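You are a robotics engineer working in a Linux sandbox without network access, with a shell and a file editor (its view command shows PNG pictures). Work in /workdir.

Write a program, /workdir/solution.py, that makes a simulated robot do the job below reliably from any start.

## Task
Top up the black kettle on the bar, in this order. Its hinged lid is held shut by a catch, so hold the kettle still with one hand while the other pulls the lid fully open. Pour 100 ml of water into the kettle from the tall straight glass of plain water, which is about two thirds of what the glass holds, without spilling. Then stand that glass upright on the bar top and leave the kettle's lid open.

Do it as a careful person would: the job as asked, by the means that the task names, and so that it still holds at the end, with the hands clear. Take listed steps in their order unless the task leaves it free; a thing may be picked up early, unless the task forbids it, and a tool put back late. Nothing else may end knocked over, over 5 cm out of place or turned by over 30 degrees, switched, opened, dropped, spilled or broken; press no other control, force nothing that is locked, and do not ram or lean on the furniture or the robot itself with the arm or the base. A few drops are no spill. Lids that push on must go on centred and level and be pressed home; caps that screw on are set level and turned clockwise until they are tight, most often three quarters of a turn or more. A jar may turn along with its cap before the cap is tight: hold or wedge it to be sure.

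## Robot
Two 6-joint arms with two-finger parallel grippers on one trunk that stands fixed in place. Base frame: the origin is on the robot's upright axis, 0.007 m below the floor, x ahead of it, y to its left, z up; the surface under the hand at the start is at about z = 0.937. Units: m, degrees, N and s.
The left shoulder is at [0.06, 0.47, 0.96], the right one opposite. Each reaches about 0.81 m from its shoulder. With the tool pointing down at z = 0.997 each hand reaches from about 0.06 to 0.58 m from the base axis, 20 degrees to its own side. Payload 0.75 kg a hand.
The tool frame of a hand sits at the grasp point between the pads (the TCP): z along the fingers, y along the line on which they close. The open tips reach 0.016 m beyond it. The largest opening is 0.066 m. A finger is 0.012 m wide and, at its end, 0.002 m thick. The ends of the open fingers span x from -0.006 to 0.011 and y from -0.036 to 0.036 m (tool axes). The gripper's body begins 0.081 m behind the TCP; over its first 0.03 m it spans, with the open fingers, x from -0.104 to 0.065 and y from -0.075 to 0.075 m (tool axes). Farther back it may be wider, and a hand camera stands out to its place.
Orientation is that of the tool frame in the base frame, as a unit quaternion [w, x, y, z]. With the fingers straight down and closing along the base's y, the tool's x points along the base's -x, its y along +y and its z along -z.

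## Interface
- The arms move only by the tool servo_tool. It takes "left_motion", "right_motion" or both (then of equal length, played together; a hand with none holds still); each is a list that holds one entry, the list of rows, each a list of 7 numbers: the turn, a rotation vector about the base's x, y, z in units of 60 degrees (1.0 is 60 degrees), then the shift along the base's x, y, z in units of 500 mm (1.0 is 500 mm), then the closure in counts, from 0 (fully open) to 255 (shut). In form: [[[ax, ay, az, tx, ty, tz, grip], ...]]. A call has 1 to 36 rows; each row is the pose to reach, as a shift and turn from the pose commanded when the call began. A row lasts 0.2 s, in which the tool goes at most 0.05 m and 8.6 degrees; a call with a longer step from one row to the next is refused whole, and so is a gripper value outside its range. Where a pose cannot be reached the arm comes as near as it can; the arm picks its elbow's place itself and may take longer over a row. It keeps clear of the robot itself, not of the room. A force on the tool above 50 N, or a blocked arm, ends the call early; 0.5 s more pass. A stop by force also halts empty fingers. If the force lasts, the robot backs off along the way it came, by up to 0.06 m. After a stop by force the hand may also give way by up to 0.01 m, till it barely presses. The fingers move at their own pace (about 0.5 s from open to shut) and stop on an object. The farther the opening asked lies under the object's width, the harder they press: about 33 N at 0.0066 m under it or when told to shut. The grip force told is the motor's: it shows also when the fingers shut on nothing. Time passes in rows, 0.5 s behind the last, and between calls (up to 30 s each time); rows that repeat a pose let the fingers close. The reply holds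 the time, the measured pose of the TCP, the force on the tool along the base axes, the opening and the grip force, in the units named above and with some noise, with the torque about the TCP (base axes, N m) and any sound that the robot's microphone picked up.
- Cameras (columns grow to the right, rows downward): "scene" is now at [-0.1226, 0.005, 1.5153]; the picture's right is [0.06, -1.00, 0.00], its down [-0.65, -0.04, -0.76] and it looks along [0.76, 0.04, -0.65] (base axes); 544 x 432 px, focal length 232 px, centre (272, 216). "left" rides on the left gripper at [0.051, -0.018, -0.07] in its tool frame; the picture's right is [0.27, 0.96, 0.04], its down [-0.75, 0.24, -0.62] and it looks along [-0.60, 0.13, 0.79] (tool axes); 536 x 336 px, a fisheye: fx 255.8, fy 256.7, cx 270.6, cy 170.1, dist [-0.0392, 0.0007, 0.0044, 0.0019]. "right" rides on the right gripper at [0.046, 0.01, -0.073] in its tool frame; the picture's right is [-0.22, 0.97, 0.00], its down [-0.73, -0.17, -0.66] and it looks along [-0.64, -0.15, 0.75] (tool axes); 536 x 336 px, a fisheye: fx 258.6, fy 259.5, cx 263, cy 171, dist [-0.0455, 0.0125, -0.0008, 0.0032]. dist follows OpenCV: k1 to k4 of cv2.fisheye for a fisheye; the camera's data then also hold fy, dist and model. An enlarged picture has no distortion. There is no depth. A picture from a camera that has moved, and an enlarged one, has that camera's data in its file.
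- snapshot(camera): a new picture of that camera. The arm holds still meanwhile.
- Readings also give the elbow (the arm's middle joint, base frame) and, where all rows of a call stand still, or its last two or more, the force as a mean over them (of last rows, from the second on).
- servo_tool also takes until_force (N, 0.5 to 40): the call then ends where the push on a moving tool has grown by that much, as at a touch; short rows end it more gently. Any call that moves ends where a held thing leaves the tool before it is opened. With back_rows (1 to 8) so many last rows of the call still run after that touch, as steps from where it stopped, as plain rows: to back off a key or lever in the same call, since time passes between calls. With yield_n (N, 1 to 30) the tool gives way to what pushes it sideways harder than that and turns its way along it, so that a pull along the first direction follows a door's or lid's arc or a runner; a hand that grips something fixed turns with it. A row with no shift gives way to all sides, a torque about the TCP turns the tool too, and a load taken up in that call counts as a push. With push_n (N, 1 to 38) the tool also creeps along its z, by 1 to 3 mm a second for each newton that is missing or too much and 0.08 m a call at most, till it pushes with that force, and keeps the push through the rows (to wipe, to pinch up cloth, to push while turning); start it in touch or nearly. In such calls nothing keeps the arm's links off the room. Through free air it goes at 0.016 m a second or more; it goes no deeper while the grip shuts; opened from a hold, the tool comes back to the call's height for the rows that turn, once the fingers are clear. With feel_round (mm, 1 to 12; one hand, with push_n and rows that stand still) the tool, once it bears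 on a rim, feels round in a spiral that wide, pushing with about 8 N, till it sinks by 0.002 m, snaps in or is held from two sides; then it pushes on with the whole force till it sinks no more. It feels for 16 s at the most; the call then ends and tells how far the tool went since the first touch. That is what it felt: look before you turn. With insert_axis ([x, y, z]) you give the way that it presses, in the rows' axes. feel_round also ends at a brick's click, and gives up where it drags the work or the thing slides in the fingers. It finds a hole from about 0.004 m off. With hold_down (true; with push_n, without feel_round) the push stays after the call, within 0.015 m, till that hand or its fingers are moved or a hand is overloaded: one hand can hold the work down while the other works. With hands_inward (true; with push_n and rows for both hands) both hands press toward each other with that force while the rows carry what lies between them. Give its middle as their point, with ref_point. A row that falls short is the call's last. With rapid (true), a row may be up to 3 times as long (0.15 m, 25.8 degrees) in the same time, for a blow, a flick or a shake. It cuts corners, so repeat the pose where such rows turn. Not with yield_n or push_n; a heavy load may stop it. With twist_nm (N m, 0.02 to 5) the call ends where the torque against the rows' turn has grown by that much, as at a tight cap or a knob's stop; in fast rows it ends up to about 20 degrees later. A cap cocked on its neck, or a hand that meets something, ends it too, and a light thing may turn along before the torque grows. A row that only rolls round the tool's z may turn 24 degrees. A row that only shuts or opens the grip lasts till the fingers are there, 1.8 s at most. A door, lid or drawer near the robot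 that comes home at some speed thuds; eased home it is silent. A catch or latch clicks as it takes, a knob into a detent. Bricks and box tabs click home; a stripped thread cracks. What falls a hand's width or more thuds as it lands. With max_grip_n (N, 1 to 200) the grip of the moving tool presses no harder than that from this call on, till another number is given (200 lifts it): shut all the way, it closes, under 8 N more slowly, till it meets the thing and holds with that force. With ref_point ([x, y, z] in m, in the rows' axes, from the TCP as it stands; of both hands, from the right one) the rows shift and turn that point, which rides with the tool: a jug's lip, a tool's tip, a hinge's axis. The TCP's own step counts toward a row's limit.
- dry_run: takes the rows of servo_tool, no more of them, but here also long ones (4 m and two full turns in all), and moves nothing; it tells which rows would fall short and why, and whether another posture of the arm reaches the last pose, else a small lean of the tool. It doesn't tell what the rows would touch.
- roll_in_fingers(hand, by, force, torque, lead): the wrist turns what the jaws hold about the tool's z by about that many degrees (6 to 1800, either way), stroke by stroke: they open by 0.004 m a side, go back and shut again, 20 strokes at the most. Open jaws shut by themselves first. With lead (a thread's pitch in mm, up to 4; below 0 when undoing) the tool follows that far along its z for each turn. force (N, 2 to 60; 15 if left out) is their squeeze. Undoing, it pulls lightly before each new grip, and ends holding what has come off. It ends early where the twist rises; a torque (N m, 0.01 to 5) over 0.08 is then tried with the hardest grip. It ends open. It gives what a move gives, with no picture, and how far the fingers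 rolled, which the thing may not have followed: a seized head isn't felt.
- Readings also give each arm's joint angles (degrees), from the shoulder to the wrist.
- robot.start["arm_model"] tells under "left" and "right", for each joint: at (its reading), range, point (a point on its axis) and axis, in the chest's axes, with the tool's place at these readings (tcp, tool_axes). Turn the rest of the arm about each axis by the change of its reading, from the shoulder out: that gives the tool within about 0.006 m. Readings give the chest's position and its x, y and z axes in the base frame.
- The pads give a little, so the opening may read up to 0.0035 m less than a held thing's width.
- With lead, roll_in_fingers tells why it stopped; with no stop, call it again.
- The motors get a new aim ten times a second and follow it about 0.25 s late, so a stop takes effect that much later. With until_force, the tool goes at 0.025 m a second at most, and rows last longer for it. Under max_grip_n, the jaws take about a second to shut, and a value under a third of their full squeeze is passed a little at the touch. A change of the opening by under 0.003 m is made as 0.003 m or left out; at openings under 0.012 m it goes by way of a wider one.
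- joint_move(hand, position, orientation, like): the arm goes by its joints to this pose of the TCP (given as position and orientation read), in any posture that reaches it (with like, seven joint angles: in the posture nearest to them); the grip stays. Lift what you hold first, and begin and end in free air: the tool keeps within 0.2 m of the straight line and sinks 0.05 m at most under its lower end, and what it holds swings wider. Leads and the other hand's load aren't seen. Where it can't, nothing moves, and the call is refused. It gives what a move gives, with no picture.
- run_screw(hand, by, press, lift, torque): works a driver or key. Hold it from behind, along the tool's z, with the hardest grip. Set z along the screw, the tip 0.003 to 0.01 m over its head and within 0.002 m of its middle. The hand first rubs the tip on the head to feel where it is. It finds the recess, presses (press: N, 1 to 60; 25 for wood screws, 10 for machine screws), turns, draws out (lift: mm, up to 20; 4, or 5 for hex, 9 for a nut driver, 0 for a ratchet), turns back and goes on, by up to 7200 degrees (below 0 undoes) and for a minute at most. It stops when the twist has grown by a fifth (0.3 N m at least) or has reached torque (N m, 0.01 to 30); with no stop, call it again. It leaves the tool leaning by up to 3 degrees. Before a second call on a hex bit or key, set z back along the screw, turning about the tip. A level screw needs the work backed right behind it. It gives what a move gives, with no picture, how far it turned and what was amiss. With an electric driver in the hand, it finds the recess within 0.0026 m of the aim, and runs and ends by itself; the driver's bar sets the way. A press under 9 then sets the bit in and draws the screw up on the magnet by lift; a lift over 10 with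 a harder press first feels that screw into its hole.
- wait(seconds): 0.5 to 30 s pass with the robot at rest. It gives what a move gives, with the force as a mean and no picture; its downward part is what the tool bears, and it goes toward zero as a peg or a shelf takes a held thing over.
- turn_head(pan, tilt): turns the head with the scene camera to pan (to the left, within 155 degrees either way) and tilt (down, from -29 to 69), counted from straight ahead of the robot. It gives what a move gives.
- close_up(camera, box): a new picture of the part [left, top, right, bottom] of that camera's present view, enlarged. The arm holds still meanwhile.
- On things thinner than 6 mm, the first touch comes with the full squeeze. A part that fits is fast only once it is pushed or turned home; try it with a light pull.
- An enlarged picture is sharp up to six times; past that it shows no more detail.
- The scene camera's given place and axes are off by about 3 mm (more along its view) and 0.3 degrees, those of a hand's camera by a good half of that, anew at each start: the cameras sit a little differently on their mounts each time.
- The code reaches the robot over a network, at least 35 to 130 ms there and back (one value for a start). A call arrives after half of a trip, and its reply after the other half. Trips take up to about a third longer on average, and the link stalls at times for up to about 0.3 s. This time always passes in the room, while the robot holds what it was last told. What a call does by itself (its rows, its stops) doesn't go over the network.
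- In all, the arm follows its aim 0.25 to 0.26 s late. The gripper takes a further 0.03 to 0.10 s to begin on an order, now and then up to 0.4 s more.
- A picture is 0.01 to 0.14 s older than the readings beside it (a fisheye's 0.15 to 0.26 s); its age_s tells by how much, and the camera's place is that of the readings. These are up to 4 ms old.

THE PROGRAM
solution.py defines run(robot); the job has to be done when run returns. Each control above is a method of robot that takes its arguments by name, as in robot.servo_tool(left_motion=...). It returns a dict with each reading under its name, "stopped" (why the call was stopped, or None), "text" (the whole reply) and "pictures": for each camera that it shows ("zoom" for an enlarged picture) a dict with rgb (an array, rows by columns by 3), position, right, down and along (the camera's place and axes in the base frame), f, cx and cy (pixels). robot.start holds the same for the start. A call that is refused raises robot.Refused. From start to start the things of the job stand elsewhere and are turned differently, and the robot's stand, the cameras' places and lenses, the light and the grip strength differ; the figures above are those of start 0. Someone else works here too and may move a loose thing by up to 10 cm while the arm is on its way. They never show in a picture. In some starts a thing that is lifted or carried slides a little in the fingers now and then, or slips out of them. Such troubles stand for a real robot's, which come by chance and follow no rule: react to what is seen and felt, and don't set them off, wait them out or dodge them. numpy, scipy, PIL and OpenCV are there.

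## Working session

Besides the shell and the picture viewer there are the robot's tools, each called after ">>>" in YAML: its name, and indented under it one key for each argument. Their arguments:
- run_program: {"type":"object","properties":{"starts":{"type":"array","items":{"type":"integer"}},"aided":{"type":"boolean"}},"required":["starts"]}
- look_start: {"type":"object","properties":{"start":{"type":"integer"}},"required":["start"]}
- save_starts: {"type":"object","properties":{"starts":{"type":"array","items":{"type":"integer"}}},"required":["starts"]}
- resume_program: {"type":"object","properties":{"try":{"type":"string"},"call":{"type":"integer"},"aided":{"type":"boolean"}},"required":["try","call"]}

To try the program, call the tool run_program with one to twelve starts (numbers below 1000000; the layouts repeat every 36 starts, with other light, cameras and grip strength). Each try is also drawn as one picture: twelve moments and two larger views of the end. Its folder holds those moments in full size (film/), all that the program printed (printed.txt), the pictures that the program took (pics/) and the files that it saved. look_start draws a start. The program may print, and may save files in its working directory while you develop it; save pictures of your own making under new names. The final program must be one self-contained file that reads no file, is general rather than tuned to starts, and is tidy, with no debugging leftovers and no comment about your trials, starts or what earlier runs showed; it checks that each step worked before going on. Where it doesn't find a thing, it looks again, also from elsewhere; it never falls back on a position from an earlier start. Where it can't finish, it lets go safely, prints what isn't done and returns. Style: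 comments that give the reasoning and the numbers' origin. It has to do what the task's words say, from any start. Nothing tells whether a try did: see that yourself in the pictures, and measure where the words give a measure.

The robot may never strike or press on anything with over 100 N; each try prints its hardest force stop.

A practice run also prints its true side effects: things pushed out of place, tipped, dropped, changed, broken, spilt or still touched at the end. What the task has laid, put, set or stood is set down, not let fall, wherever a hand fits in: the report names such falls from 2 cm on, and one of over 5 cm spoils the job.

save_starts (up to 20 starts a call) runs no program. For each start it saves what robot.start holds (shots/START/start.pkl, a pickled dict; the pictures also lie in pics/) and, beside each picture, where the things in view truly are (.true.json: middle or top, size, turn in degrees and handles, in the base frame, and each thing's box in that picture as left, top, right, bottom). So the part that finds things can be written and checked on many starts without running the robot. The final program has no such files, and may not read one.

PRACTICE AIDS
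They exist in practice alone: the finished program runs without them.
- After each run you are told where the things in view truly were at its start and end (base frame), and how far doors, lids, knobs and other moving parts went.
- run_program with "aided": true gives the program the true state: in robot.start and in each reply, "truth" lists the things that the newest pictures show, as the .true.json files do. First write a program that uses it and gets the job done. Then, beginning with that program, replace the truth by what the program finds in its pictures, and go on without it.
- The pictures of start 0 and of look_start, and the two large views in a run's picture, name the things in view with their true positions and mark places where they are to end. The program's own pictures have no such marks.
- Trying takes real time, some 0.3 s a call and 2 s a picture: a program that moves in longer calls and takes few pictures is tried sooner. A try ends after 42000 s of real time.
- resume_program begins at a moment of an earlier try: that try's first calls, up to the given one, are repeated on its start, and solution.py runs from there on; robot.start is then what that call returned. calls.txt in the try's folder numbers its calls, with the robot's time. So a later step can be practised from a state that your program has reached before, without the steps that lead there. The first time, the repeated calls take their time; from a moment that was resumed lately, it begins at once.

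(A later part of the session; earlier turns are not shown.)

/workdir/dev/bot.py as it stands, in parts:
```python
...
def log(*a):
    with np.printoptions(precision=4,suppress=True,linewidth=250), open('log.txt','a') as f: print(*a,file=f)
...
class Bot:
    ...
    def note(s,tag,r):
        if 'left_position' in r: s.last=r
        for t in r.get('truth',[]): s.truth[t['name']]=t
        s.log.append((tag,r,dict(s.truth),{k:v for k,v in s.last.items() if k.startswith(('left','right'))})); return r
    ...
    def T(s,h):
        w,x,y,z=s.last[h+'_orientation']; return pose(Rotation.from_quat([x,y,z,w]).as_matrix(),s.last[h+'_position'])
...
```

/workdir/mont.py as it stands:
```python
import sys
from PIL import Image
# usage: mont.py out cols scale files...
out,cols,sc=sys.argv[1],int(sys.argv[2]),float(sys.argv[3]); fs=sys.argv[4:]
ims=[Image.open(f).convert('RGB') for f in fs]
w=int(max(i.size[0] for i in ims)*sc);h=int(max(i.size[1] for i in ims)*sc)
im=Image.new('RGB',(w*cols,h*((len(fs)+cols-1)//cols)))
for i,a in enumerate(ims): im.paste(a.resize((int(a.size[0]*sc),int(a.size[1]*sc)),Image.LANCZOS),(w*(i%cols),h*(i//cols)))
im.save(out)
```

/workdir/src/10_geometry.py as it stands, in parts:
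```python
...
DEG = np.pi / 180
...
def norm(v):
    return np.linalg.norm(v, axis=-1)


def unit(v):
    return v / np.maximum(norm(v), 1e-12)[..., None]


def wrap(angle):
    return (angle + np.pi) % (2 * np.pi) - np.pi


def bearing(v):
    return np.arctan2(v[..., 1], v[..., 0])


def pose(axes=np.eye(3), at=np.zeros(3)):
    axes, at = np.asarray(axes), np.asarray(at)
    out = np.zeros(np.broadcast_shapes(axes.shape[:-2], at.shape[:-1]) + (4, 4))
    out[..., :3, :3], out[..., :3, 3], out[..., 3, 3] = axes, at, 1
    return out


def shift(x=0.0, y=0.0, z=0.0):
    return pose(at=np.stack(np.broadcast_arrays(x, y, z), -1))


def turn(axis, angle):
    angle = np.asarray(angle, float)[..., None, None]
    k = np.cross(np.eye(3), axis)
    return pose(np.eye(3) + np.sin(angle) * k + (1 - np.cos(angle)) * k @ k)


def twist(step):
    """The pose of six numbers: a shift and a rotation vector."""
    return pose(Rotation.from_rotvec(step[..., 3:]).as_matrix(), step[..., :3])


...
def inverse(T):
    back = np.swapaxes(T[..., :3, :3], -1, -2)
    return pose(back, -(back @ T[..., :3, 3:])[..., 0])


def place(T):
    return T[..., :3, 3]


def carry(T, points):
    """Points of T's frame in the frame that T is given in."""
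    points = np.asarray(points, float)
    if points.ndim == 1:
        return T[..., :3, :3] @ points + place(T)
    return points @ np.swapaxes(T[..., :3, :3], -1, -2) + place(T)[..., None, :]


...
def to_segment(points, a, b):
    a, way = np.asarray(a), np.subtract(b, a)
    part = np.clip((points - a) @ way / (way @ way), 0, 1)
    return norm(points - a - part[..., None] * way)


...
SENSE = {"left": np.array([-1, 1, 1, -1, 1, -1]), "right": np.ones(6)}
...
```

>>> run_program:
  starts: [0,1,4,6,8,24]
  aided: true

```text
start 0: the program ran to its end; ended at 157 s after 78 calls; force stops 0; side effects: none; picture: runs/007_start0/film.png
truly, at the start (base frame, m): kettle middle [0.349, 0.121, 1.035], turned 180.0 degrees; kettle lid middle [0.377, 0.12, 1.136], turned to -0.0 degrees (shut 0.0, open 82.0); tall glass middle [0.536, 0.086, 1.012], turned 22.0 degrees; kettle switch middle [0.326, 0.217, 0.959], turned to -0.0 degrees (shut 0.0, open 14.0); top left bar cupboard drawer middle [0.499, 0.373, 0.785], slid to 0.0 (shut 0.0, open 0.455)
truly, at the end (base frame, m): kettle middle [0.349, 0.121, 1.035], turned 180.0 degrees; kettle lid middle [0.377, 0.12, 1.136], turned to -0.0 degrees (shut 0.0, open 82.0); tall glass middle [0.536, 0.086, 1.012], turned 22.0 degrees; bar top top [0.629, 0.075, 0.937], turned -89.0 degrees; kettle switch middle [0.326, 0.217, 0.959], turned to -0.0 degrees (shut 0.0, open 14.0); light switch rocker middle [0.504, -0.687, 1.3], turned to 7.0 degrees (shut -7.0, open 7.0); top left bar cupboard drawer middle [0.499, 0.373, 0.785], slid to 0.0 (shut 0.0, open 0.455)
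truly, parts that move: kettle lid turns from 0 (shut) to 82 (open) degrees: -0 at the start, -0 to -0 on the way, -0 at the end; kettle switch turns from 0 (shut) to 14 (open) degrees: -0 at the start, -0 to -0 on the way, -0 at the end; top left bar cupboard drawer slides from 0 (shut) to 455 (open) mm: 0 at the start, 0 to 0 on the way, 0 at the end; light switch rocker turns from -7 (shut) to 7 (open) degrees: 7 at the start, 7 to 7 on the way, 7 at the end; right bar cupboard drawer slides from 0 (shut) to 455 (open) mm: 0 at the start, 0 to 0 on the way, 0 at the end

start 1: the program ran to its end; ended at 139 s after 76 calls; force stops 0; side effects: none; picture: runs/007_start1/film.png
truly, at the start (base frame, m): kettle middle [0.549, -0.091, 1.025], turned 72.0 degrees; kettle lid middle [0.54, -0.118, 1.126], turned to -0.0 degrees (shut 0.0, open 82.0); tall glass middle [0.586, 0.099, 1.002], turned -154.0 degrees; bar top top [0.709, -0.053, 0.928], turned -94.0 degrees; light switch rocker middle [0.519, -0.801, 1.29], turned to 7.0 degrees (shut -7.0, open 7.0)
truly, at the end (base frame, m): kettle middle [0.549, -0.091, 1.025], turned 72.0 degrees; kettle lid middle [0.54, -0.118, 1.126], turned to -0.0 degrees (shut 0.0, open 82.0); tall glass middle [0.586, 0.099, 1.002], turned -154.0 degrees; bar top top [0.709, -0.053, 0.928], turned -94.0 degrees; kettle switch middle [0.648, -0.099, 0.949], turned to -0.0 degrees (shut 0.0, open 14.0); light switch rocker middle [0.519, -0.801, 1.29], turned to 7.0 degrees (shut -7.0, open 7.0); mixing glass middle [0.834, -0.034, 1.002], turned -73.0 degrees; top left bar cupboard drawer middle [0.605, 0.255, 0.775], slid to 0.0 (shut 0.0, open 0.455)
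truly, parts that move: kettle lid turns from 0 (shut) to 82 (open) degrees: -0 at the start, -0 to -0 on the way, -0 at the end; light switch rocker turns from -7 (shut) to 7 (open) degrees: 7 at the start, 7 to 7 on the way, 7 at the end; top left bar cupboard drawer slides from 0 (shut) to 455 (open) mm: 0 at the start, 0 to 0 on the way, 0 at the end; kettle switch turns from 0 (shut) to 14 (open) degrees: -0 at the start, -0 to -0 on the way, -0 at the end; right bar cupboard drawer slides from 0 (shut) to 455 (open) mm: 0 at the start, 0 to 0 on the way, 0 at the end; gift box lid turns from 0 (shut) to 170 (open) degrees: -0 at the start, -0 to -0 on the way, -0 at the end

start 4: the program crashed; ended at 58 s after 45 calls; force stops 0; side effects: none; picture: runs/007_start4/film.png
truly, at the start (base frame, m): kettle middle [0.484, 0.071, 1.027], turned 29.0 degrees; kettle lid middle [0.459, 0.058, 1.128], turned to -0.0 degrees (shut 0.0, open 82.0); tall glass middle [0.692, 0.158, 1.004], turned 121.0 degrees; light switch rocker middle [0.497, -0.695, 1.292], turned to 7.0 degrees (shut -7.0, open 7.0)
truly, at the end (base frame, m): kettle middle [0.484, 0.071, 1.027], turned 29.0 degrees; kettle lid middle [0.459, 0.058, 1.128], turned to -0.0 degrees (shut 0.0, open 82.0); tall glass middle [0.692, 0.158, 1.004], turned 121.0 degrees; footed glass middle [0.879, 0.403, 0.987], turned -141.0 degrees; soda water bottle middle [0.899, 0.582, 1.069], turned -68.0 degrees; small white dish middle [1.008, 0.446, 0.939], turned -94.0 degrees; absinthe atomiser middle [1.055, 0.513, 0.982], turned -127.0 degrees; mixing glass middle [0.864, 0.081, 1.004], turned -43.0 degrees
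truly, parts that move: kettle lid turns from 0 (shut) to 82 (open) degrees: -0 at the start, -0 to -0 on the way, -0 at the end; light switch rocker turns from -7 (shut) to 7 (open) degrees: 7 at the start, 7 to 7 on the way, 7 at the end; top left bar cupboard drawer slides from 0 (shut) to 455 (open) mm: 0 at the start, 0 to 0 on the way, 0 at the end; kettle switch turns from 0 (shut) to 14 (open) degrees: -0 at the start, -0 to -0 on the way, -0 at the end; second left bar cupboard drawer slides from 0 (shut) to 455 (open) mm: 0 at the start, 0 to 0 on the way, 0 at the end
Traceback (most recent call last):
  File "solution.py", line 261, in run
    try: main(b)
         ~~~~^^^
  File "solution.py", line 283, in main
    b.travel(h,home)
    ~~~~~~~~^^^^^^^^
  File "solution.py", line 246, in travel
    return s.follow(h,Q,tag='travel',**kw)
           ~~~~~~~~^^^^^^^^^^^^^^^^^^^^^^^
  File "solution.py", line 228, in follow
    r=s.note(tag,s.r.servo_tool(**{h+'_motion':[rows.tolist()]},**kw)); s.cmd[h]=C[i:i+36][-1]
                 ~~~~~~~~~~~~~~^^^^^^^^^^^^^^^^^^^^^^^^^^^^^^^^^^^^^^
Refused: row 1 steps farther than a row can; nothing moved

start 6: the program ran to its end; ended at 145 s after 77 calls; force stops 0; side effects: none; picture: runs/007_start6/film.png
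truly, at the start (base frame, m): kettle middle [0.511, -0.121, 1.026], turned -3.0 degrees; kettle lid middle [0.483, -0.119, 1.126], turned to -0.0 degrees (shut 0.0, open 82.0); tall glass middle [0.588, 0.111, 1.003], turned 67.0 degrees; bar top top [0.732, 0.009, 0.928], turned -85.0 degrees; kettle switch middle [0.53, -0.219, 0.95], turned to -0.0 degrees (shut 0.0, open 14.0)
truly, at the end (base frame, m): kettle middle [0.511, -0.121, 1.026], turned -3.0 degrees; kettle lid middle [0.483, -0.119, 1.126], turned to -0.0 degrees (shut 0.0, open 82.0); tall glass middle [0.588, 0.111, 1.003], turned 67.0 degrees; bar top top [0.732, 0.009, 0.928], turned -85.0 degrees; kettle switch middle [0.53, -0.219, 0.95], turned to -0.0 degrees (shut 0.0, open 14.0)
truly, parts that move: kettle lid turns from 0 (shut) to 82 (open) degrees: -0 at the start, -0 to -0 on the way, -0 at the end; kettle switch turns from 0 (shut) to 14 (open) degrees: -0 at the start, -0 to -0 on the way, -0 at the end; top left bar cupboard drawer slides from 0 (shut) to 455 (open) mm: 0 at the start, 0 to 0 on the way, 0 at the end; right bar cupboard drawer slides from 0 (shut) to 455 (open) mm: 0 at the start, 0 to 0 on the way, 0 at the end

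start 8: the program ran to its end; ended at 154 s after 77 calls; force stops 0; side effects: none; picture: runs/007_start8/film.png
truly, at the start (base frame, m): kettle middle [0.435, -0.081, 1.034], turned -109.0 degrees; kettle lid middle [0.445, -0.055, 1.135], turned to -0.0 degrees (shut 0.0, open 82.0); tall glass middle [0.578, 0.142, 1.012], turned 79.0 degrees; bar top top [0.723, -0.096, 0.937], turned -89.0 degrees; kettle switch middle [0.336, -0.072, 0.959], turned to -0.0 degrees (shut 0.0, open 14.0)
truly, at the end (base frame, m): kettle middle [0.435, -0.081, 1.034], turned -109.0 degrees; kettle lid middle [0.445, -0.055, 1.135], turned to -0.0 degrees (shut 0.0, open 82.0); tall glass middle [0.578, 0.142, 1.012], turned 79.0 degrees; bar top top [0.723, -0.096, 0.937], turned -89.0 degrees; kettle switch middle [0.336, -0.072, 0.959], turned to -0.0 degrees (shut 0.0, open 14.0)
truly, parts that move: kettle lid turns from 0 (shut) to 82 (open) degrees: -0 at the start, -0 to -0 on the way, -0 at the end; kettle switch turns from 0 (shut) to 14 (open) degrees: -0 at the start, -0 to -0 on the way, -0 at the end; top left bar cupboard drawer slides from 0 (shut) to 455 (open) mm: 0 at the start, 0 to 0 on the way, 0 at the end; second left bar cupboard drawer slides from 0 (shut) to 455 (open) mm: 0 at the start, 0 to 0 on the way, 0 at the end; atomiser button slides from 0 (shut) to 4 (open) mm: -0 at the start, -0 to -0 on the way, -0 at the end; right bar cupboard drawer slides from 0 (shut) to 455 (open) mm: 0 at the start, 0 to 0 on the way, 0 at the end

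start 24: the program ran to its end; ended at 142 s after 77 calls; force stops 0; side effects: none; picture: runs/007_start24/film.png
truly, at the start (base frame, m): kettle middle [0.436, -0.07, 1.033], turned 174.0 degrees; kettle lid middle [0.464, -0.073, 1.134], turned to -0.0 degrees (shut 0.0, open 82.0); tall glass middle [0.59, -0.056, 1.01], turned 146.0 degrees; right bar cupboard drawer middle [0.531, -0.4, 0.782], slid to 0.0 (shut 0.0, open 0.455)
truly, at the end (base frame, m): kettle middle [0.436, -0.07, 1.033], turned 174.0 degrees; kettle lid middle [0.464, -0.073, 1.134], turned to -0.0 degrees (shut 0.0, open 82.0); tall glass middle [0.59, -0.056, 1.01], turned 146.0 degrees; bar top top [0.67, -0.106, 0.935], turned -92.0 degrees
truly, parts that move: kettle lid turns from 0 (shut) to 82 (open) degrees: -0 at the start, -0 to -0 on the way, -0 at the end; right bar cupboard drawer slides from 0 (shut) to 455 (open) mm: 0 at the start, 0 to 0 on the way, 0 at the end; kettle switch turns from 0 (shut) to 14 (open) degrees: -0 at the start, -0 to -0 on the way, -0 at the end; top left bar cupboard drawer slides from 0 (shut) to 455 (open) mm: 0 at the start, 0 to 0 on the way, 0 at the end; second left bar cupboard drawer slides from 0 (shut) to 455 (open) mm: 0 at the start, 0 to 0 on the way, 0 at the end
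```

```bash
cd /workdir; grep -h travel runs/007_start1/log.txt | cut -c1-250 | head -14; echo; cat runs/007_start*/log.txt | awk 'length>125' | cut -c1-330; tail -2 runs/007_start4/log.txt; python3 mont.py pics/a.png 4 0.75 $(ls runs/007_start1/pics/*left.png | tail -8) $(ls runs/007_start0/pics/*left.png | tail -4) $(ls runs/007_start24/pics/*left.png | tail -4)
```

```text
9 travel l 6.4 err [-2.3  0.7 -2.2] [-0.2 -0.1  0.4  0.2  0.1 -0.5] F [-2.  2.  4.] gap 0.0661 0.0  
12 travel l 11.7 err [-1.6 -0.4 -1.3] [-0.  -0.   0.2 -0.4 -0.3  0.1] F [2. 0. 5.] gap 0.0661 0.1  
15 travel l 16.7 err [-1.6  0.8  2.1] [-0.1 -0.5  0.  -0.4 -0.7  0.2] F [  9. -15.  -2.] gap 0.0661 0.1  
18 travel l 21.2 err [ 0.5 -1.2 -1.2] [ 0.   0.1 -0.   0.1 -0.4  0.1] F [-6. 21.  0.] gap 0.0661 0.0  
21 travel l 26.7 err [-1.8 -1.7 -1.7] [-0.2  0.5 -0.8 -0.4  0.4  0.3] F [-3. 14. -1.] gap 0.0661 0.1  
25 travel l 40.1 err [-0.5  0.9 -0.2] [-0.   0.  -0.2 -0.3 -0.4  0.4] F [  7. -21.   6.] gap 0.0661 0.1  
28 travel l 47.5 err [-0.6  0.7 -2. ] [-0.1  0.2 -0.3 -1.2 -0.5  0.6] F [-0. -3.  6.] gap 0.0661 0.0  
31 travel l 51.6 err [-1.8  2.1  0.6] [-0.3 -0.2  0.4  0.3 -0.6 -0.4] F [ 2. -4. -4.] gap 0.0661 0.1  
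34 travel l 55.2 err [-1.2  0.1 -1.6] [-0.1  0.1 -0.1 -0.3 -0.2  0. ] F [-2. 27. -3.] gap 0.0661 0.1  
37 travel l 59.4 err [-1.3 -0.7  4.2] [-0.2  0.1 -0.9  0.3 -0.7 -0.1] F [-1.  1. -9.] gap 0.0661 0.1  
40 travel l 63.8 err [-2.4  1.4  0.1] [-0.2 -0.3  0.3 -0.  -0.3 -0.6] F [  8. -18.   2.] gap 0.0661 0.1  
43 travel l 71.0 err [-25.2 -74.4  52.9] [ -4.3   2.1  -3.4 -51.5 -16.7  61.8] F [ 12. -12.  -1.] gap 0.0661 0.1  {'left hand out of reach, approached as far as the arm can': "row 27 (row 27: the arm can't take that pose from this posture; short by 0
46 travel l 72.8 err [ 126.1 -424.   -45.6] [ -49.2   23.6   11.7  -19.3 -109.6  -54.6] F [  8. -11.  -3.] gap 0.0661 0.1  {'left hand out of reach, approached as far as the arm can': "row 1 (row 1: the arm can't take that pose from this posture; sho
47 travel r 78.0 err [-1.8 -0.6 -0.1] [ 0.1 -0.3  0.5  0.5 -0.2 -0.7] F [ 2. -1.  6.] gap 0.0661 0.1  

43 travel l 71.0 err [-25.2 -74.4  52.9] [ -4.3   2.1  -3.4 -51.5 -16.7  61.8] F [ 12. -12.  -1.] gap 0.0661 0.1  {'left hand out of reach, approached as far as the arm can': "row 27 (row 27: the arm can't take that pose from this posture; short by 0.006 m and 2.0 degrees)"}
46 travel l 72.8 err [ 126.1 -424.   -45.6] [ -49.2   23.6   11.7  -19.3 -109.6  -54.6] F [  8. -11.  -3.] gap 0.0661 0.1  {'left hand out of reach, approached as far as the arm can': "row 1 (row 1: the arm can't take that pose from this posture; short by 0.014 m and 4.0 degrees)"}
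42 travel l 57.1 err [171.5 117.4  97.5] [  7.3   4.3  12.3  82.6 -86.5 -33.7] F [ 3.  2. -4.] gap 0.0659 0.0  {'left hand out of reach, approached as far as the arm can': "row 14 (row 14: the arm can't take that pose from this posture; short by 0.005 m and 3.0 degrees)"}
42 travel l 57.1 err [171.5 117.4  97.5] [  7.3   4.3  12.3  82.6 -86.5 -33.7] F [ 3.  2. -4.] gap 0.0659 0.0  {'left hand out of reach, approached as far as the arm can': "row 14 (row 14: the arm can't take that pose from this posture; short by 0.005 m and 3.0 degrees)"}
43 settle l 58.0 err [171.4 117.3  98. ] [  7.2   4.3  12.2  83.2 -86.5 -34.3] F [ 3.  2. -4.] gap 0.0659 0.1  
```

View /workdir/pics/a.png

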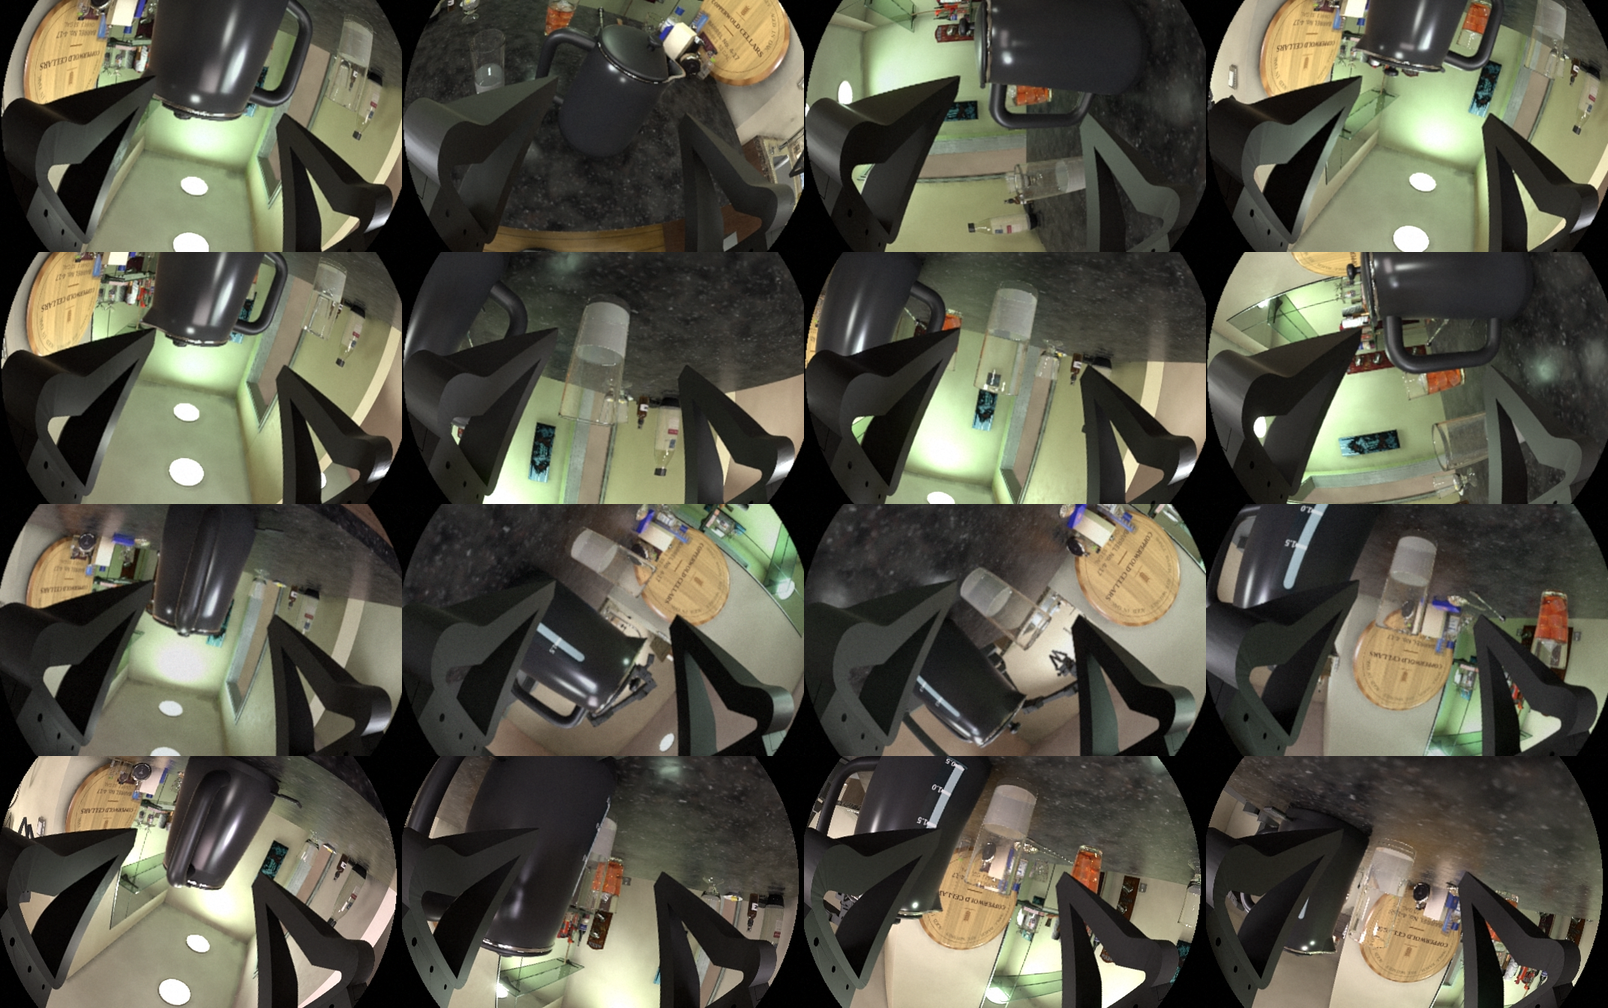

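```bash
cd /workdir; cat > src/20_vision.py <<'E'
# ---------------------------------------------------------------- fitting outlines to pictures
# A black kettle on black stone and a clear glass give no colours to go by, but their shapes
# are known. An outline is an array of rows (point, outward normal, kind), and a thing is
# found by moving its outline till it lies on the picture's edges.
STEP, PALE, GLINT, LINE = range(4)  # any edge, paler inside, a bright line, any thin line


def outline_rows(points, normals, kind):
    points, normals = np.broadcast_arrays(points, normals)
    return np.c_[points, normals, np.full(len(points), kind)]


def rounded(corners, spacing):
    """Evenly spaced points on a polygon whose corners are cut three times (Chaikin)."""
    p = np.array(corners, float)
    for _ in range(3):
        cuts = np.stack([0.75 * p[:-1] + 0.25 * p[1:], 0.25 * p[:-1] + 0.75 * p[1:]], 1)
        p = np.r_[p[:1], cuts.reshape(-1, p.shape[1]), p[-1:]]
    run = np.r_[0, np.cumsum(norm(np.diff(p, axis=0)))]
    at = np.linspace(0, run[-1], 2 + int(run[-1] / spacing))
    return np.stack([np.interp(at, run, column) for column in p.T], -1)


def circle(count):
    angle = np.linspace(-np.pi, np.pi, count + 1)
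    return np.stack([np.cos(angle), np.sin(angle), 0 * angle], -1)


def lathe(profile, count):
    """A grid of points and normals on the surface made by turning (radius, height) round z."""
    along = unit(np.gradient(profile, axis=0))[:, None]
    points = profile[:, None, :1] * circle(count) + profile[:, None, 1:] * Z
    return np.concatenate([points, along[..., 1:] * circle(count) - along[..., :1] * Z], -1)


def silhouette(surface, eye):
    """Where a surface grid turns away from the eye, as an outline."""
    facing = np.sum(surface[..., 3:] * (eye - surface[..., :3]), -1)
    found = []
    for s, f in ((surface, facing), (np.swapaxes(surface, 0, 1), facing.T)):
        cross = f[:-1] * f[1:] < 0
        part = (f[:-1][cross] / (f[:-1][cross] - f[1:][cross]))[:, None]
        found.append(s[:-1][cross] * (1 - part) + s[1:][cross] * part)
    found = np.concatenate(found)
    return outline_rows(found[:, :3], unit(found[:, 3:]), STEP)


def in_sight(points, eye, distance, depth):
    """Whether each point's ray to the eye stays less than depth deep in a solid."""
    steps = np.r_[0.004:0.03:0.004, 0.03:0.4:0.012][:, None, None]
    steps = np.minimum(steps, norm(eye - points)[:, None])
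    return distance(points + steps * unit(eye - points)).min(0) > -depth


class View:
    """One picture with its camera. `unhidden` tells which points nothing else covers."""

    def __init__(self, picture, unhidden=None):
        self.picture, self.unhidden = picture, unhidden
        axes = np.stack([picture[k] for k in ("right", "down", "along")], 1)
        self.camera = pose(axes, picture["position"])
        self.eye = place(self.camera)
        self.size = np.array(picture["rgb"].shape[1::-1])
        # On a log scale an edge is as strong in dim light as in bright; 25 tames the grain.
        self.tone = np.log(picture["rgb"].astype(np.float32) + 25)
        self.blurs = {}

    def pixels(self, points):
        p, pic = (points - self.eye) @ self.camera[:3, :3], self.picture
        if pic.get("model") == "fisheye":
            off = np.arctan2(norm(p[..., :2]), p[..., 2])
            off = off * np.polyval([*pic["dist"][::-1], 1], np.minimum(off, 1.3) ** 2)
            flat = unit(p[..., :2]) * off[..., None]
        else:
            flat = p[..., :2] / np.maximum(p[..., 2:], 1e-3)
        return flat * [pic["f"], pic.get("fy", pic["f"])] + [pic["cx"] - 0.5, pic["cy"] - 0.5]

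    def shows(self, points):
        at = self.pixels(points)
        inside = np.all((at > 3) & (at < self.size - 4), -1)
        if self.picture.get("model") == "fisheye":  # its corners are black
            inside &= norm(at - self.size / 2) < 0.47 * self.size[0]
        return inside

    def project(self, outline, T):
        """The pixels of an outline at pose T, and its unit normals in the picture."""
        at = self.pixels(carry(T, outline[:, :3]))
        return at, unit(self.pixels(carry(T, outline[:, :3] + 1e-4 * outline[:, 3:6])) - at)

    def visible(self, shape, T, spacing):
        """The part of a shape's outline that this picture shows, a point every few pixels."""
        outline = shape(carry(inverse(T), self.eye))
        outline = outline[self.shows(carry(T, outline[:, :3]))]
        cell = np.floor(self.pixels(carry(T, outline[:, :3])) / spacing) @ [4, 4096] + outline[:, 6]
        outline = outline[np.sort(np.unique(cell, return_index=True)[1])]
        if self.unhidden and len(outline):
            outline = outline[self.unhidden(carry(T, outline[:, :3]), self.eye)]
        return outline

    def sample(self, at, blur):
        if blur not in self.blurs:
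            self.blurs[blur] = cv2.GaussianBlur(self.tone, (0, 0), blur)
        flat = np.ascontiguousarray(at.reshape(-1, at.shape[-2], 2), np.float32)
        tones = cv2.remap(self.blurs[blur], flat, None, cv2.INTER_LINEAR, None, cv2.BORDER_REPLICATE)
        return tones.reshape(at.shape[:-1] + (3,))

    def evidence(self, at, normal, kind, scale):
        """How well (0 to 1) the picture shows each point's kind of edge, at `scale` pixels."""
        tangent = normal[..., ::-1] * [1, -1]

        def strip(offset):  # a mean along the edge keeps it and evens out the stone's specks
            middle = at + offset * scale * normal
            return sum(self.sample(middle + k * scale * tangent, 0.7 * scale) for k in (-2, 0, 2)) / 3

        inner, middle, outer = strip(-1.4), strip(0), strip(1.4)
        step = norm(inner - outer) / np.sqrt(3)
        ridge = (middle - (inner + outer) / 2).mean(-1)
        # Where the tone also changes along the outline, the edge belongs to something else.
        clutter = norm(self.sample(at + 1.4 * scale * tangent, 0.7 * scale)
                       - self.sample(at - 1.4 * scale * tangent, 0.7 * scale)) / np.sqrt(3)
        strength = np.choose(kind.astype(int), [step, (inner - outer).mean(-1), 1.5 * ridge,
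                                                np.maximum(2.5 * np.abs(ridge), step)])
        strength = np.maximum(strength, 0) ** 2
        return strength / (strength + 0.06 ** 2 + (1.5 * clutter) ** 2), np.sqrt(strength)

    def match(self, outline, T, scale):
        """The mean evidence for an outline at each of the poses T."""
        at, normal = self.project(outline, T)
        inside = np.all((at > 0) & (at < self.size - 1), -1)
        return (self.evidence(at, normal, outline[:, 6], scale)[0] * inside).mean(-1)


def refine(view, shape, guess, freedom, state, scales):
    """Pull an outline onto the edges near it; returns the new state.

    The pose is guess @ twist(state @ freedom): each row of `freedom` is a motion of one
    standard deviation, so what the picture cannot tell stays near the guess. Each point
    weighs all edges along its normal, with a window that narrows from pass to pass.
    """
    def posed(s):
        return guess @ twist(s @ freedom)

    for scale in scales:
        outline = view.visible(shape, posed(state), 2 + 1.5 * scale)
        if len(outline) < 12:
            break
        at, normal = view.project(outline, posed(state))
        nudged = view.project(outline, posed(state + 0.01 * np.eye(len(state))))[0]
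        slope = np.sum((nudged - at) * normal, -1).T / 0.01
        offsets = np.arange(-5, 5.1, 0.5)[:, None] * scale
        likely, strength = view.evidence(at + offsets[..., None] * normal, normal, outline[:, 6], scale)
        crest = strength / np.maximum(ndimage.maximum_filter1d(strength, 7, axis=0), 1e-6)
        likely = likely * crest ** 6
        change = np.zeros(len(state))
        for window in np.array([2.5, 2, 1.5, 1.2, 1, 0.8, 0.8, 0.8]) * scale:
            weight = likely * np.exp(-0.5 * ((offsets - slope @ change) / window) ** 2)
            weight /= (weight.sum(0) + 0.25) * (2.5 * window) ** 2
            change = np.linalg.solve((slope.T * weight.sum(0)) @ slope + np.eye(len(state)),
                                     slope.T @ (weight * offsets).sum(0) - state)
        state = state + change
    return state


def fit(view, shape, guess, freedom, tries=1500, coarse=3.0):
    """The pose near the guess at which the shape fits best, and its mean evidence."""
    outline = view.visible(shape, guess, 3 * coarse)
    if len(outline) < 12:
        return guess, 0.0
    states = np.random.default_rng(0).normal(size=(tries, len(freedom)))
    states[0] = 0
    marks = view.match(outline, guess @ twist(states @ freedom), coarse)
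    best = guess, 0.0
    for index in {0, *np.argsort(-marks)[:4]}:
        state = refine(view, shape, guess, freedom, states[index], (coarse, coarse, 1.6, 1.0, 1.0))
        found = guess @ twist(state @ freedom)
        outline = view.visible(shape, found, 3.5)
        mark = view.match(outline, found, 1.0) if len(outline) >= 30 else 0.0
        if mark > best[1]:
            best = found, float(mark)
    return best


def freedoms(shifts, turns, about=np.zeros(3)):
    """Rows for fit(): shifts (m) along and turns (degrees) round the shape's axes at a point."""
    spins = np.diag(np.broadcast_to(turns, 3)) * DEG
    rows = np.r_[np.c_[np.diag(np.broadcast_to(shifts, 3)), np.zeros((3, 3))],
                 np.c_[np.cross(about, spins), spins]]
    return rows[rows.any(1)]


E
cat > dev/kmodel.py <<'E'
PAR=dict(r0=.076,r1=.0785,z1=.02,r2=.069,r3=.059,zt=.194,rim=.058,rimz=.194,beak=.021,bw=.42,bz=.000,
 lr=.058,lz=.197,lz1=.201,lz2=.206,lz3=.208,cut=-.042,kx=-.014,kr=.0125,kz0=.217,kz1=.228,sr=.0055,
 hz1=.177,hz2=.179,hx1=.123,hx2=.127,hz3=.047,hz4=.036,hc=.035,hd=.035,ha=.011,hb=.014,gz0=.035,gz1=.135,ga=-2.1)
def build(p):
    g=type('P',(),p)
    body=lathe(rounded([(g.r0-.004,0),(g.r0,0),(g.r0,.004),(g.r1,g.z1-.004),(g.r1,g.z1+.012),(g.r2,.11),(g.r3,.185),(g.r3,g.z1*0+.19)],.002),120)
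    lid=lathe(rounded([(g.lr-.002,g.lz-.002),(g.lr,g.lz-.002),(g.lr,g.lz),(g.lr-.004,g.lz1),(.03,g.lz2),(0.001,g.lz3)],.0015),120)
    knob=lathe(rounded([(g.sr,.208),(g.sr,g.kz0-.001),(g.sr,g.kz0),(g.kr,g.kz0),(g.kr,g.kz1),(.001,g.kz1)],.001),40); knob[...,0]+=g.kx
    c=rounded([(.061,0,g.hz1),(g.hx1-g.hc,0,g.hz2),(g.hx1,0,g.hz2),(g.hx1,0,g.hz2-g.hc),(g.hx2,0,g.hz3+g.hd),(g.hx2,0,g.hz3),(g.hx2-g.hd,0,g.hz4+(g.hz3-g.hz4)*.3),(.078,0,g.hz4)],.002)
    o=np.cross(unit(np.gradient(c,axis=0)),Y)[:,None]; a=circle(24)
    handle=np.concatenate([c[:,None]+g.ha*a[:,:1]*o+g.hb*a[:,1:2]*Y,unit(g.hb*a[:,:1]*o+g.ha*a[:,1:2]*Y)],-1)
    a=circle(200); bump=np.exp(-(wrap(bearing(a)-np.pi)/g.bw)**2)
    rim=a*(g.rim+g.beak*bump)[:,None]+Z*(g.rimz+g.bz*bump)[:,None]
    def solid(P):
        rho=norm(P[...,:2]); z=P[...,2]
        d=np.maximum(rho-np.interp(z,[g.z1,.11,.19],[g.r1,g.r2,g.r3]),z-np.interp(rho,[0,.03,.058],[g.lz3,g.lz2,g.lz1]))
        for a,b in (((.06,0,g.hz1),(.112,0,g.hz2)),((g.hx1,0,.167),(g.hx2,0,.057))): d=np.minimum(d,to_segment(P,a,b)-0.011)
        d=np.minimum(d,to_segment(P,(-.045,0,.16),(-.066,0,.186))-.011)
        return np.minimum(d,norm((P-[g.kx,0,.2225])*[1,1,2])-.012)
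    def shape(eye):
        l=silhouette(lid,eye); l=l[l[:,0]>g.cut]
        b=silhouette(body,eye); b=b[(b[:,2]<.16)|(b[:,0]>-.045)]
        r=outline_rows(rim,unit(np.cross(np.gradient(rim,axis=0),eye-rim)),GLINT)
        r=r[(r[:,0]<g.cut)|(np.sum(r[:,:2]*(eye-r[:,:3])[:,:2],1)>0)]
        O=np.r_[b,l,silhouette(knob,eye),silhouette(handle,eye),r]
        return O[in_sight(O[:,:3],eye,solid,0.0015)]
    return shape
E
cat > dev/common.py <<'E'
import pickle,glob,time,sys
for f in ('src/10_geometry.py','src/20_vision.py','dev/kmodel.py'): exec(open(f).read())
np.set_printoptions(linewidth=200,suppress=True,precision=1)
def trueK(tr):
    k=tr['kettle']; return shift(*k['centre'][:2],k['foot_top_z'][0])@turn(Z,k['yaw']*DEG)@shift(-0.0312)
def trueG(tr):
    k=tr['tall glass']; return shift(*k['centre'][:2],k['foot_top_z'][0])
def readT(r,h):
    w,x,y,z=r[h+'_orientation']; return pose(Rotation.from_quat([x,y,z,w]).as_matrix(),r[h+'_position'])
def readq(r,h): return np.array(r[h+'_joint angles'])[[0,1,3,4,5,6]]*DEG*SENSE[h]
def finger_dist(P,gap):
    x,y,z=P[...,0]-0.002,np.abs(P[...,1])-gap/2,P[...,2]
    return np.max([np.abs(x)-np.interp(z,[-.08,-.05,.016],[.024,.03,.006]),np.interp(z,[-.08,.016],[.009,0])-y,y-np.interp(z,[-.04,.016],[.026,.002]),z-.016,-.08-z],0)
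def hand_view(r,h):
    Ti=inverse(readT(r,h)); gap=r[h+'_finger_gap']
    def unh(P,eye):
        s=np.arange(0.02,0.125,0.004)[:,None,None]; s=np.minimum(s,norm(P-eye)[:,None])
        return finger_dist(carry(Ti,eye+s*unit(P-eye)),gap).min(0)>0.003
    return View(r['pictures'][h],unh)
def draw(view,shape,T,k=1.5,gamma=.7,im=None,col=None):
    if im is None:
        im=cv2.resize(view.picture['rgb'],None,fx=k,fy=k,interpolation=cv2.INTER_CUBIC); im=(255*(im/255.)**gamma).astype(np.uint8)
    O=view.visible(shape,T,4)
    if len(O):
        at,n=view.project(O,T); e=view.evidence(at,n,O[:,6],1.0)[0]
        for a,v in zip(at,e): cv2.circle(im,tuple(int(x) for x in ((a+.5)*k-.5)*16),14,col or ((0,255,0) if v>.4 else (255,0,0)),-1,cv2.LINE_AA,4)
    return im
def sheet(ims,cols,f='pics/a.png'):
    h=max(i.shape[0] for i in ims);w=max(i.shape[1] for i in ims)
    o=np.zeros((h*((len(ims)+cols-1)//cols),w*cols,3),np.uint8)
    for i,a in enumerate(ims): o[h*(i//cols):h*(i//cols)+a.shape[0],w*(i%cols):w*(i%cols)+a.shape[1]]=a
    cv2.imwrite(f,o[...,::-1])
E
cat > dev/f1.py <<'E'
exec(open('dev/common.py').read())
shape=build(PAR); D=[]
for f in sorted(glob.glob('runs/007_*/log.pkl')):
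    for tag,r,tr,last in pickle.load(open(f,'rb')):
        K=trueK(tr); t=time.time()
        if tag in('kettle','lid'):
            v=View(r['pictures']['zoom']); fr=freedoms(.004,[.3,.3,1]); h=None; T,m=fit(v,shape,K,fr,200)
        elif tag=='hk':
            h=list(r['pictures'])[0]; v=hand_view(r,h); fr=freedoms(.006,3,carry(inverse(K),r[h+'_position'])); T,m=fit(v,shape,K,fr)
        else: continue
        D.append((f,tag,r,h,K,fr,T,m))
    print(f,' '.join(f'{d[-1]:.2f}' for d in D if d[0]==f),time.time()-t)
pickle.dump(D,open('dev/kfit.pkl','wb'))
S=[D[i] for i in (0,21,41,5,25,45)]
sheet([draw(View(d[2]['pictures']['zoom']) if d[3] is None else hand_view(d[2],d[3]),shape,d[6],1.2) for d in S],3)
E
python3 dev/f1.py
```

```text
Traceback (most recent call last):
  File "/workdir/dev/f1.py", line 9, in <module>
    h=list(r['pictures'])[0]; v=hand_view(r,h); fr=freedoms(.006,3,carry(inverse(K),r[h+'_position'])); T,m=fit(v,shape,K,fr)
                                ~~~~~~~~~^^^^^
  File "<string>", line 15, in hand_view
  File "<string>", line 9, in readT
KeyError: 'left_orientation'
```

View /workdir/pics/a.png

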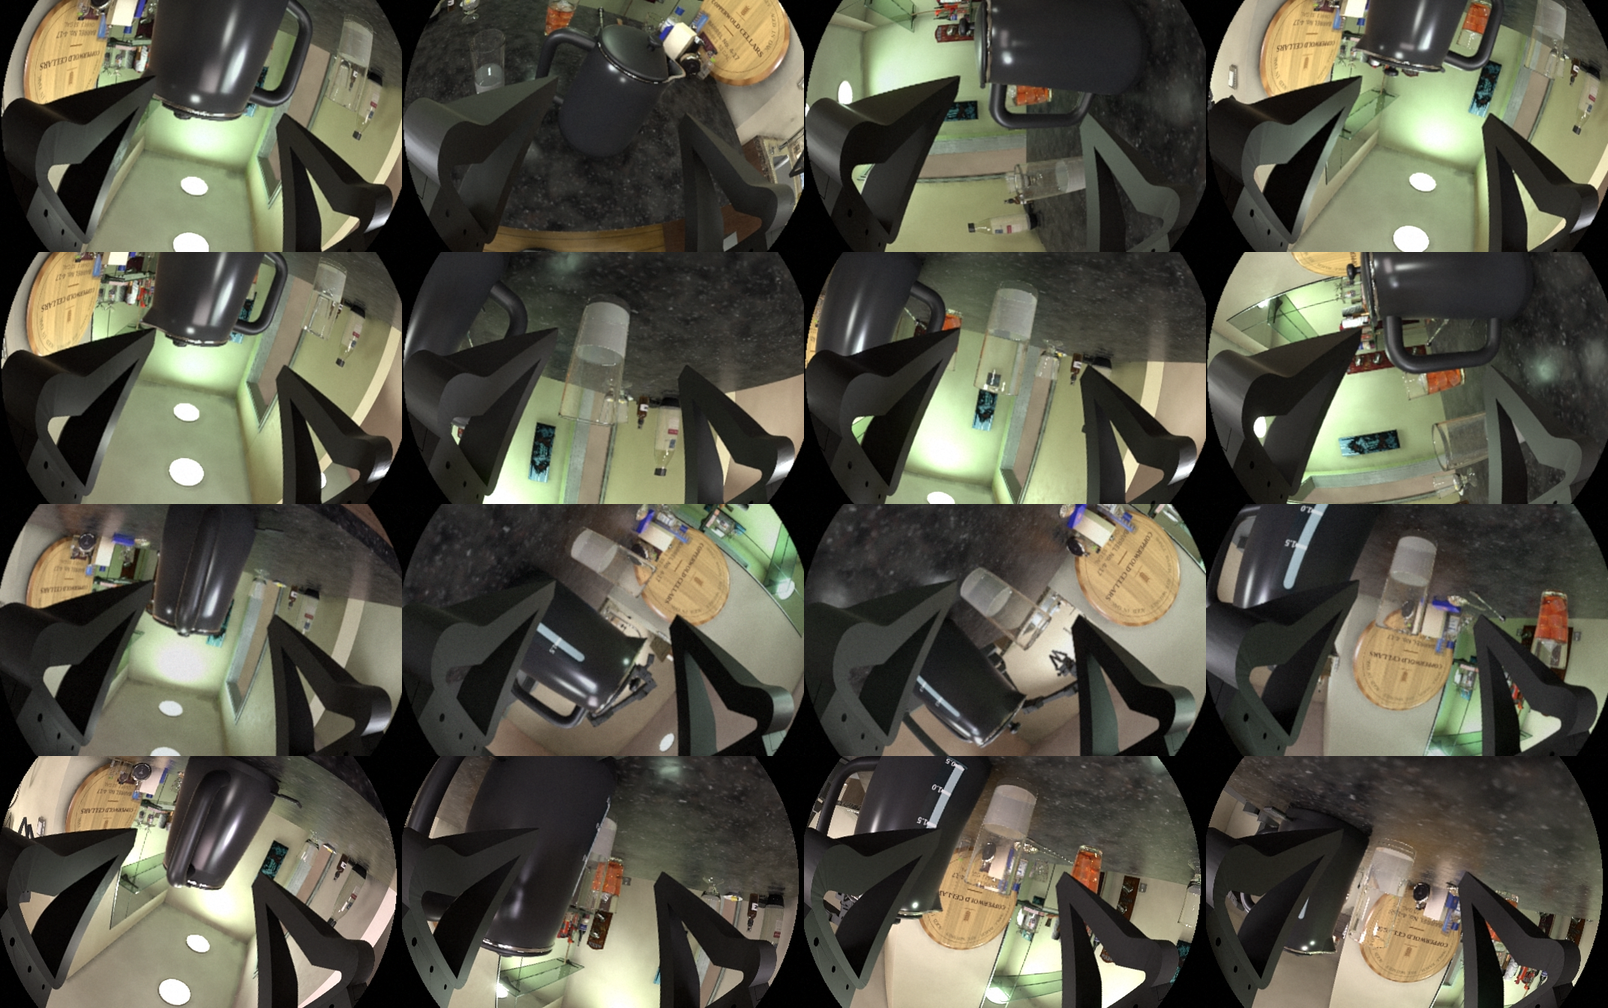

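```bash
cd /workdir; sed -i 's/K=trueK(tr); t=time.time()/K=trueK(tr); t=time.time(); r={**last,**r}/' dev/f1.py; python3 dev/f1.py
```

```text
runs/007_start0/log.pkl 0.59 0.59 0.49 0.55 0.72 0.75 0.49 0.49 0.62 0.74 0.63 0.56 0.58 0.72 0.75 0.77 0.77 0.71 0.77 0.70 0.0009131431579589844
runs/007_start1/log.pkl 0.62 0.64 0.70 0.73 0.62 0.65 0.73 0.52 0.67 0.74 0.74 0.70 0.53 0.52 0.49 0.74 0.74 0.61 0.64 0.71 0.0006785392761230469
runs/007_start24/log.pkl 0.54 0.52 0.68 0.70 0.72 0.52 0.53 0.71 0.69 0.50 0.70 0.52 0.52 0.47 0.62 0.69 0.78 0.68 0.57 0.72 0.0007824897766113281
runs/007_start4/log.pkl 0.50 0.48 0.70 0.79 0.61 0.77 0.74 0.52 0.55 0.64 0.75 0.00048542022705078125
runs/007_start6/log.pkl 0.52 0.51 0.70 0.75 0.54 0.78 0.75 0.75 0.79 0.72 0.71 0.66 0.50 0.55 0.54 0.49 0.67 0.72 0.70 0.63 0.0008304119110107422
runs/007_start8/log.pkl 0.56 0.56 0.65 0.81 0.57 0.65 0.72 0.67 0.68 0.78 0.55 0.61 0.58 0.74 0.76 0.77 0.76 0.63 0.70 0.70 0.0008809566497802734
```

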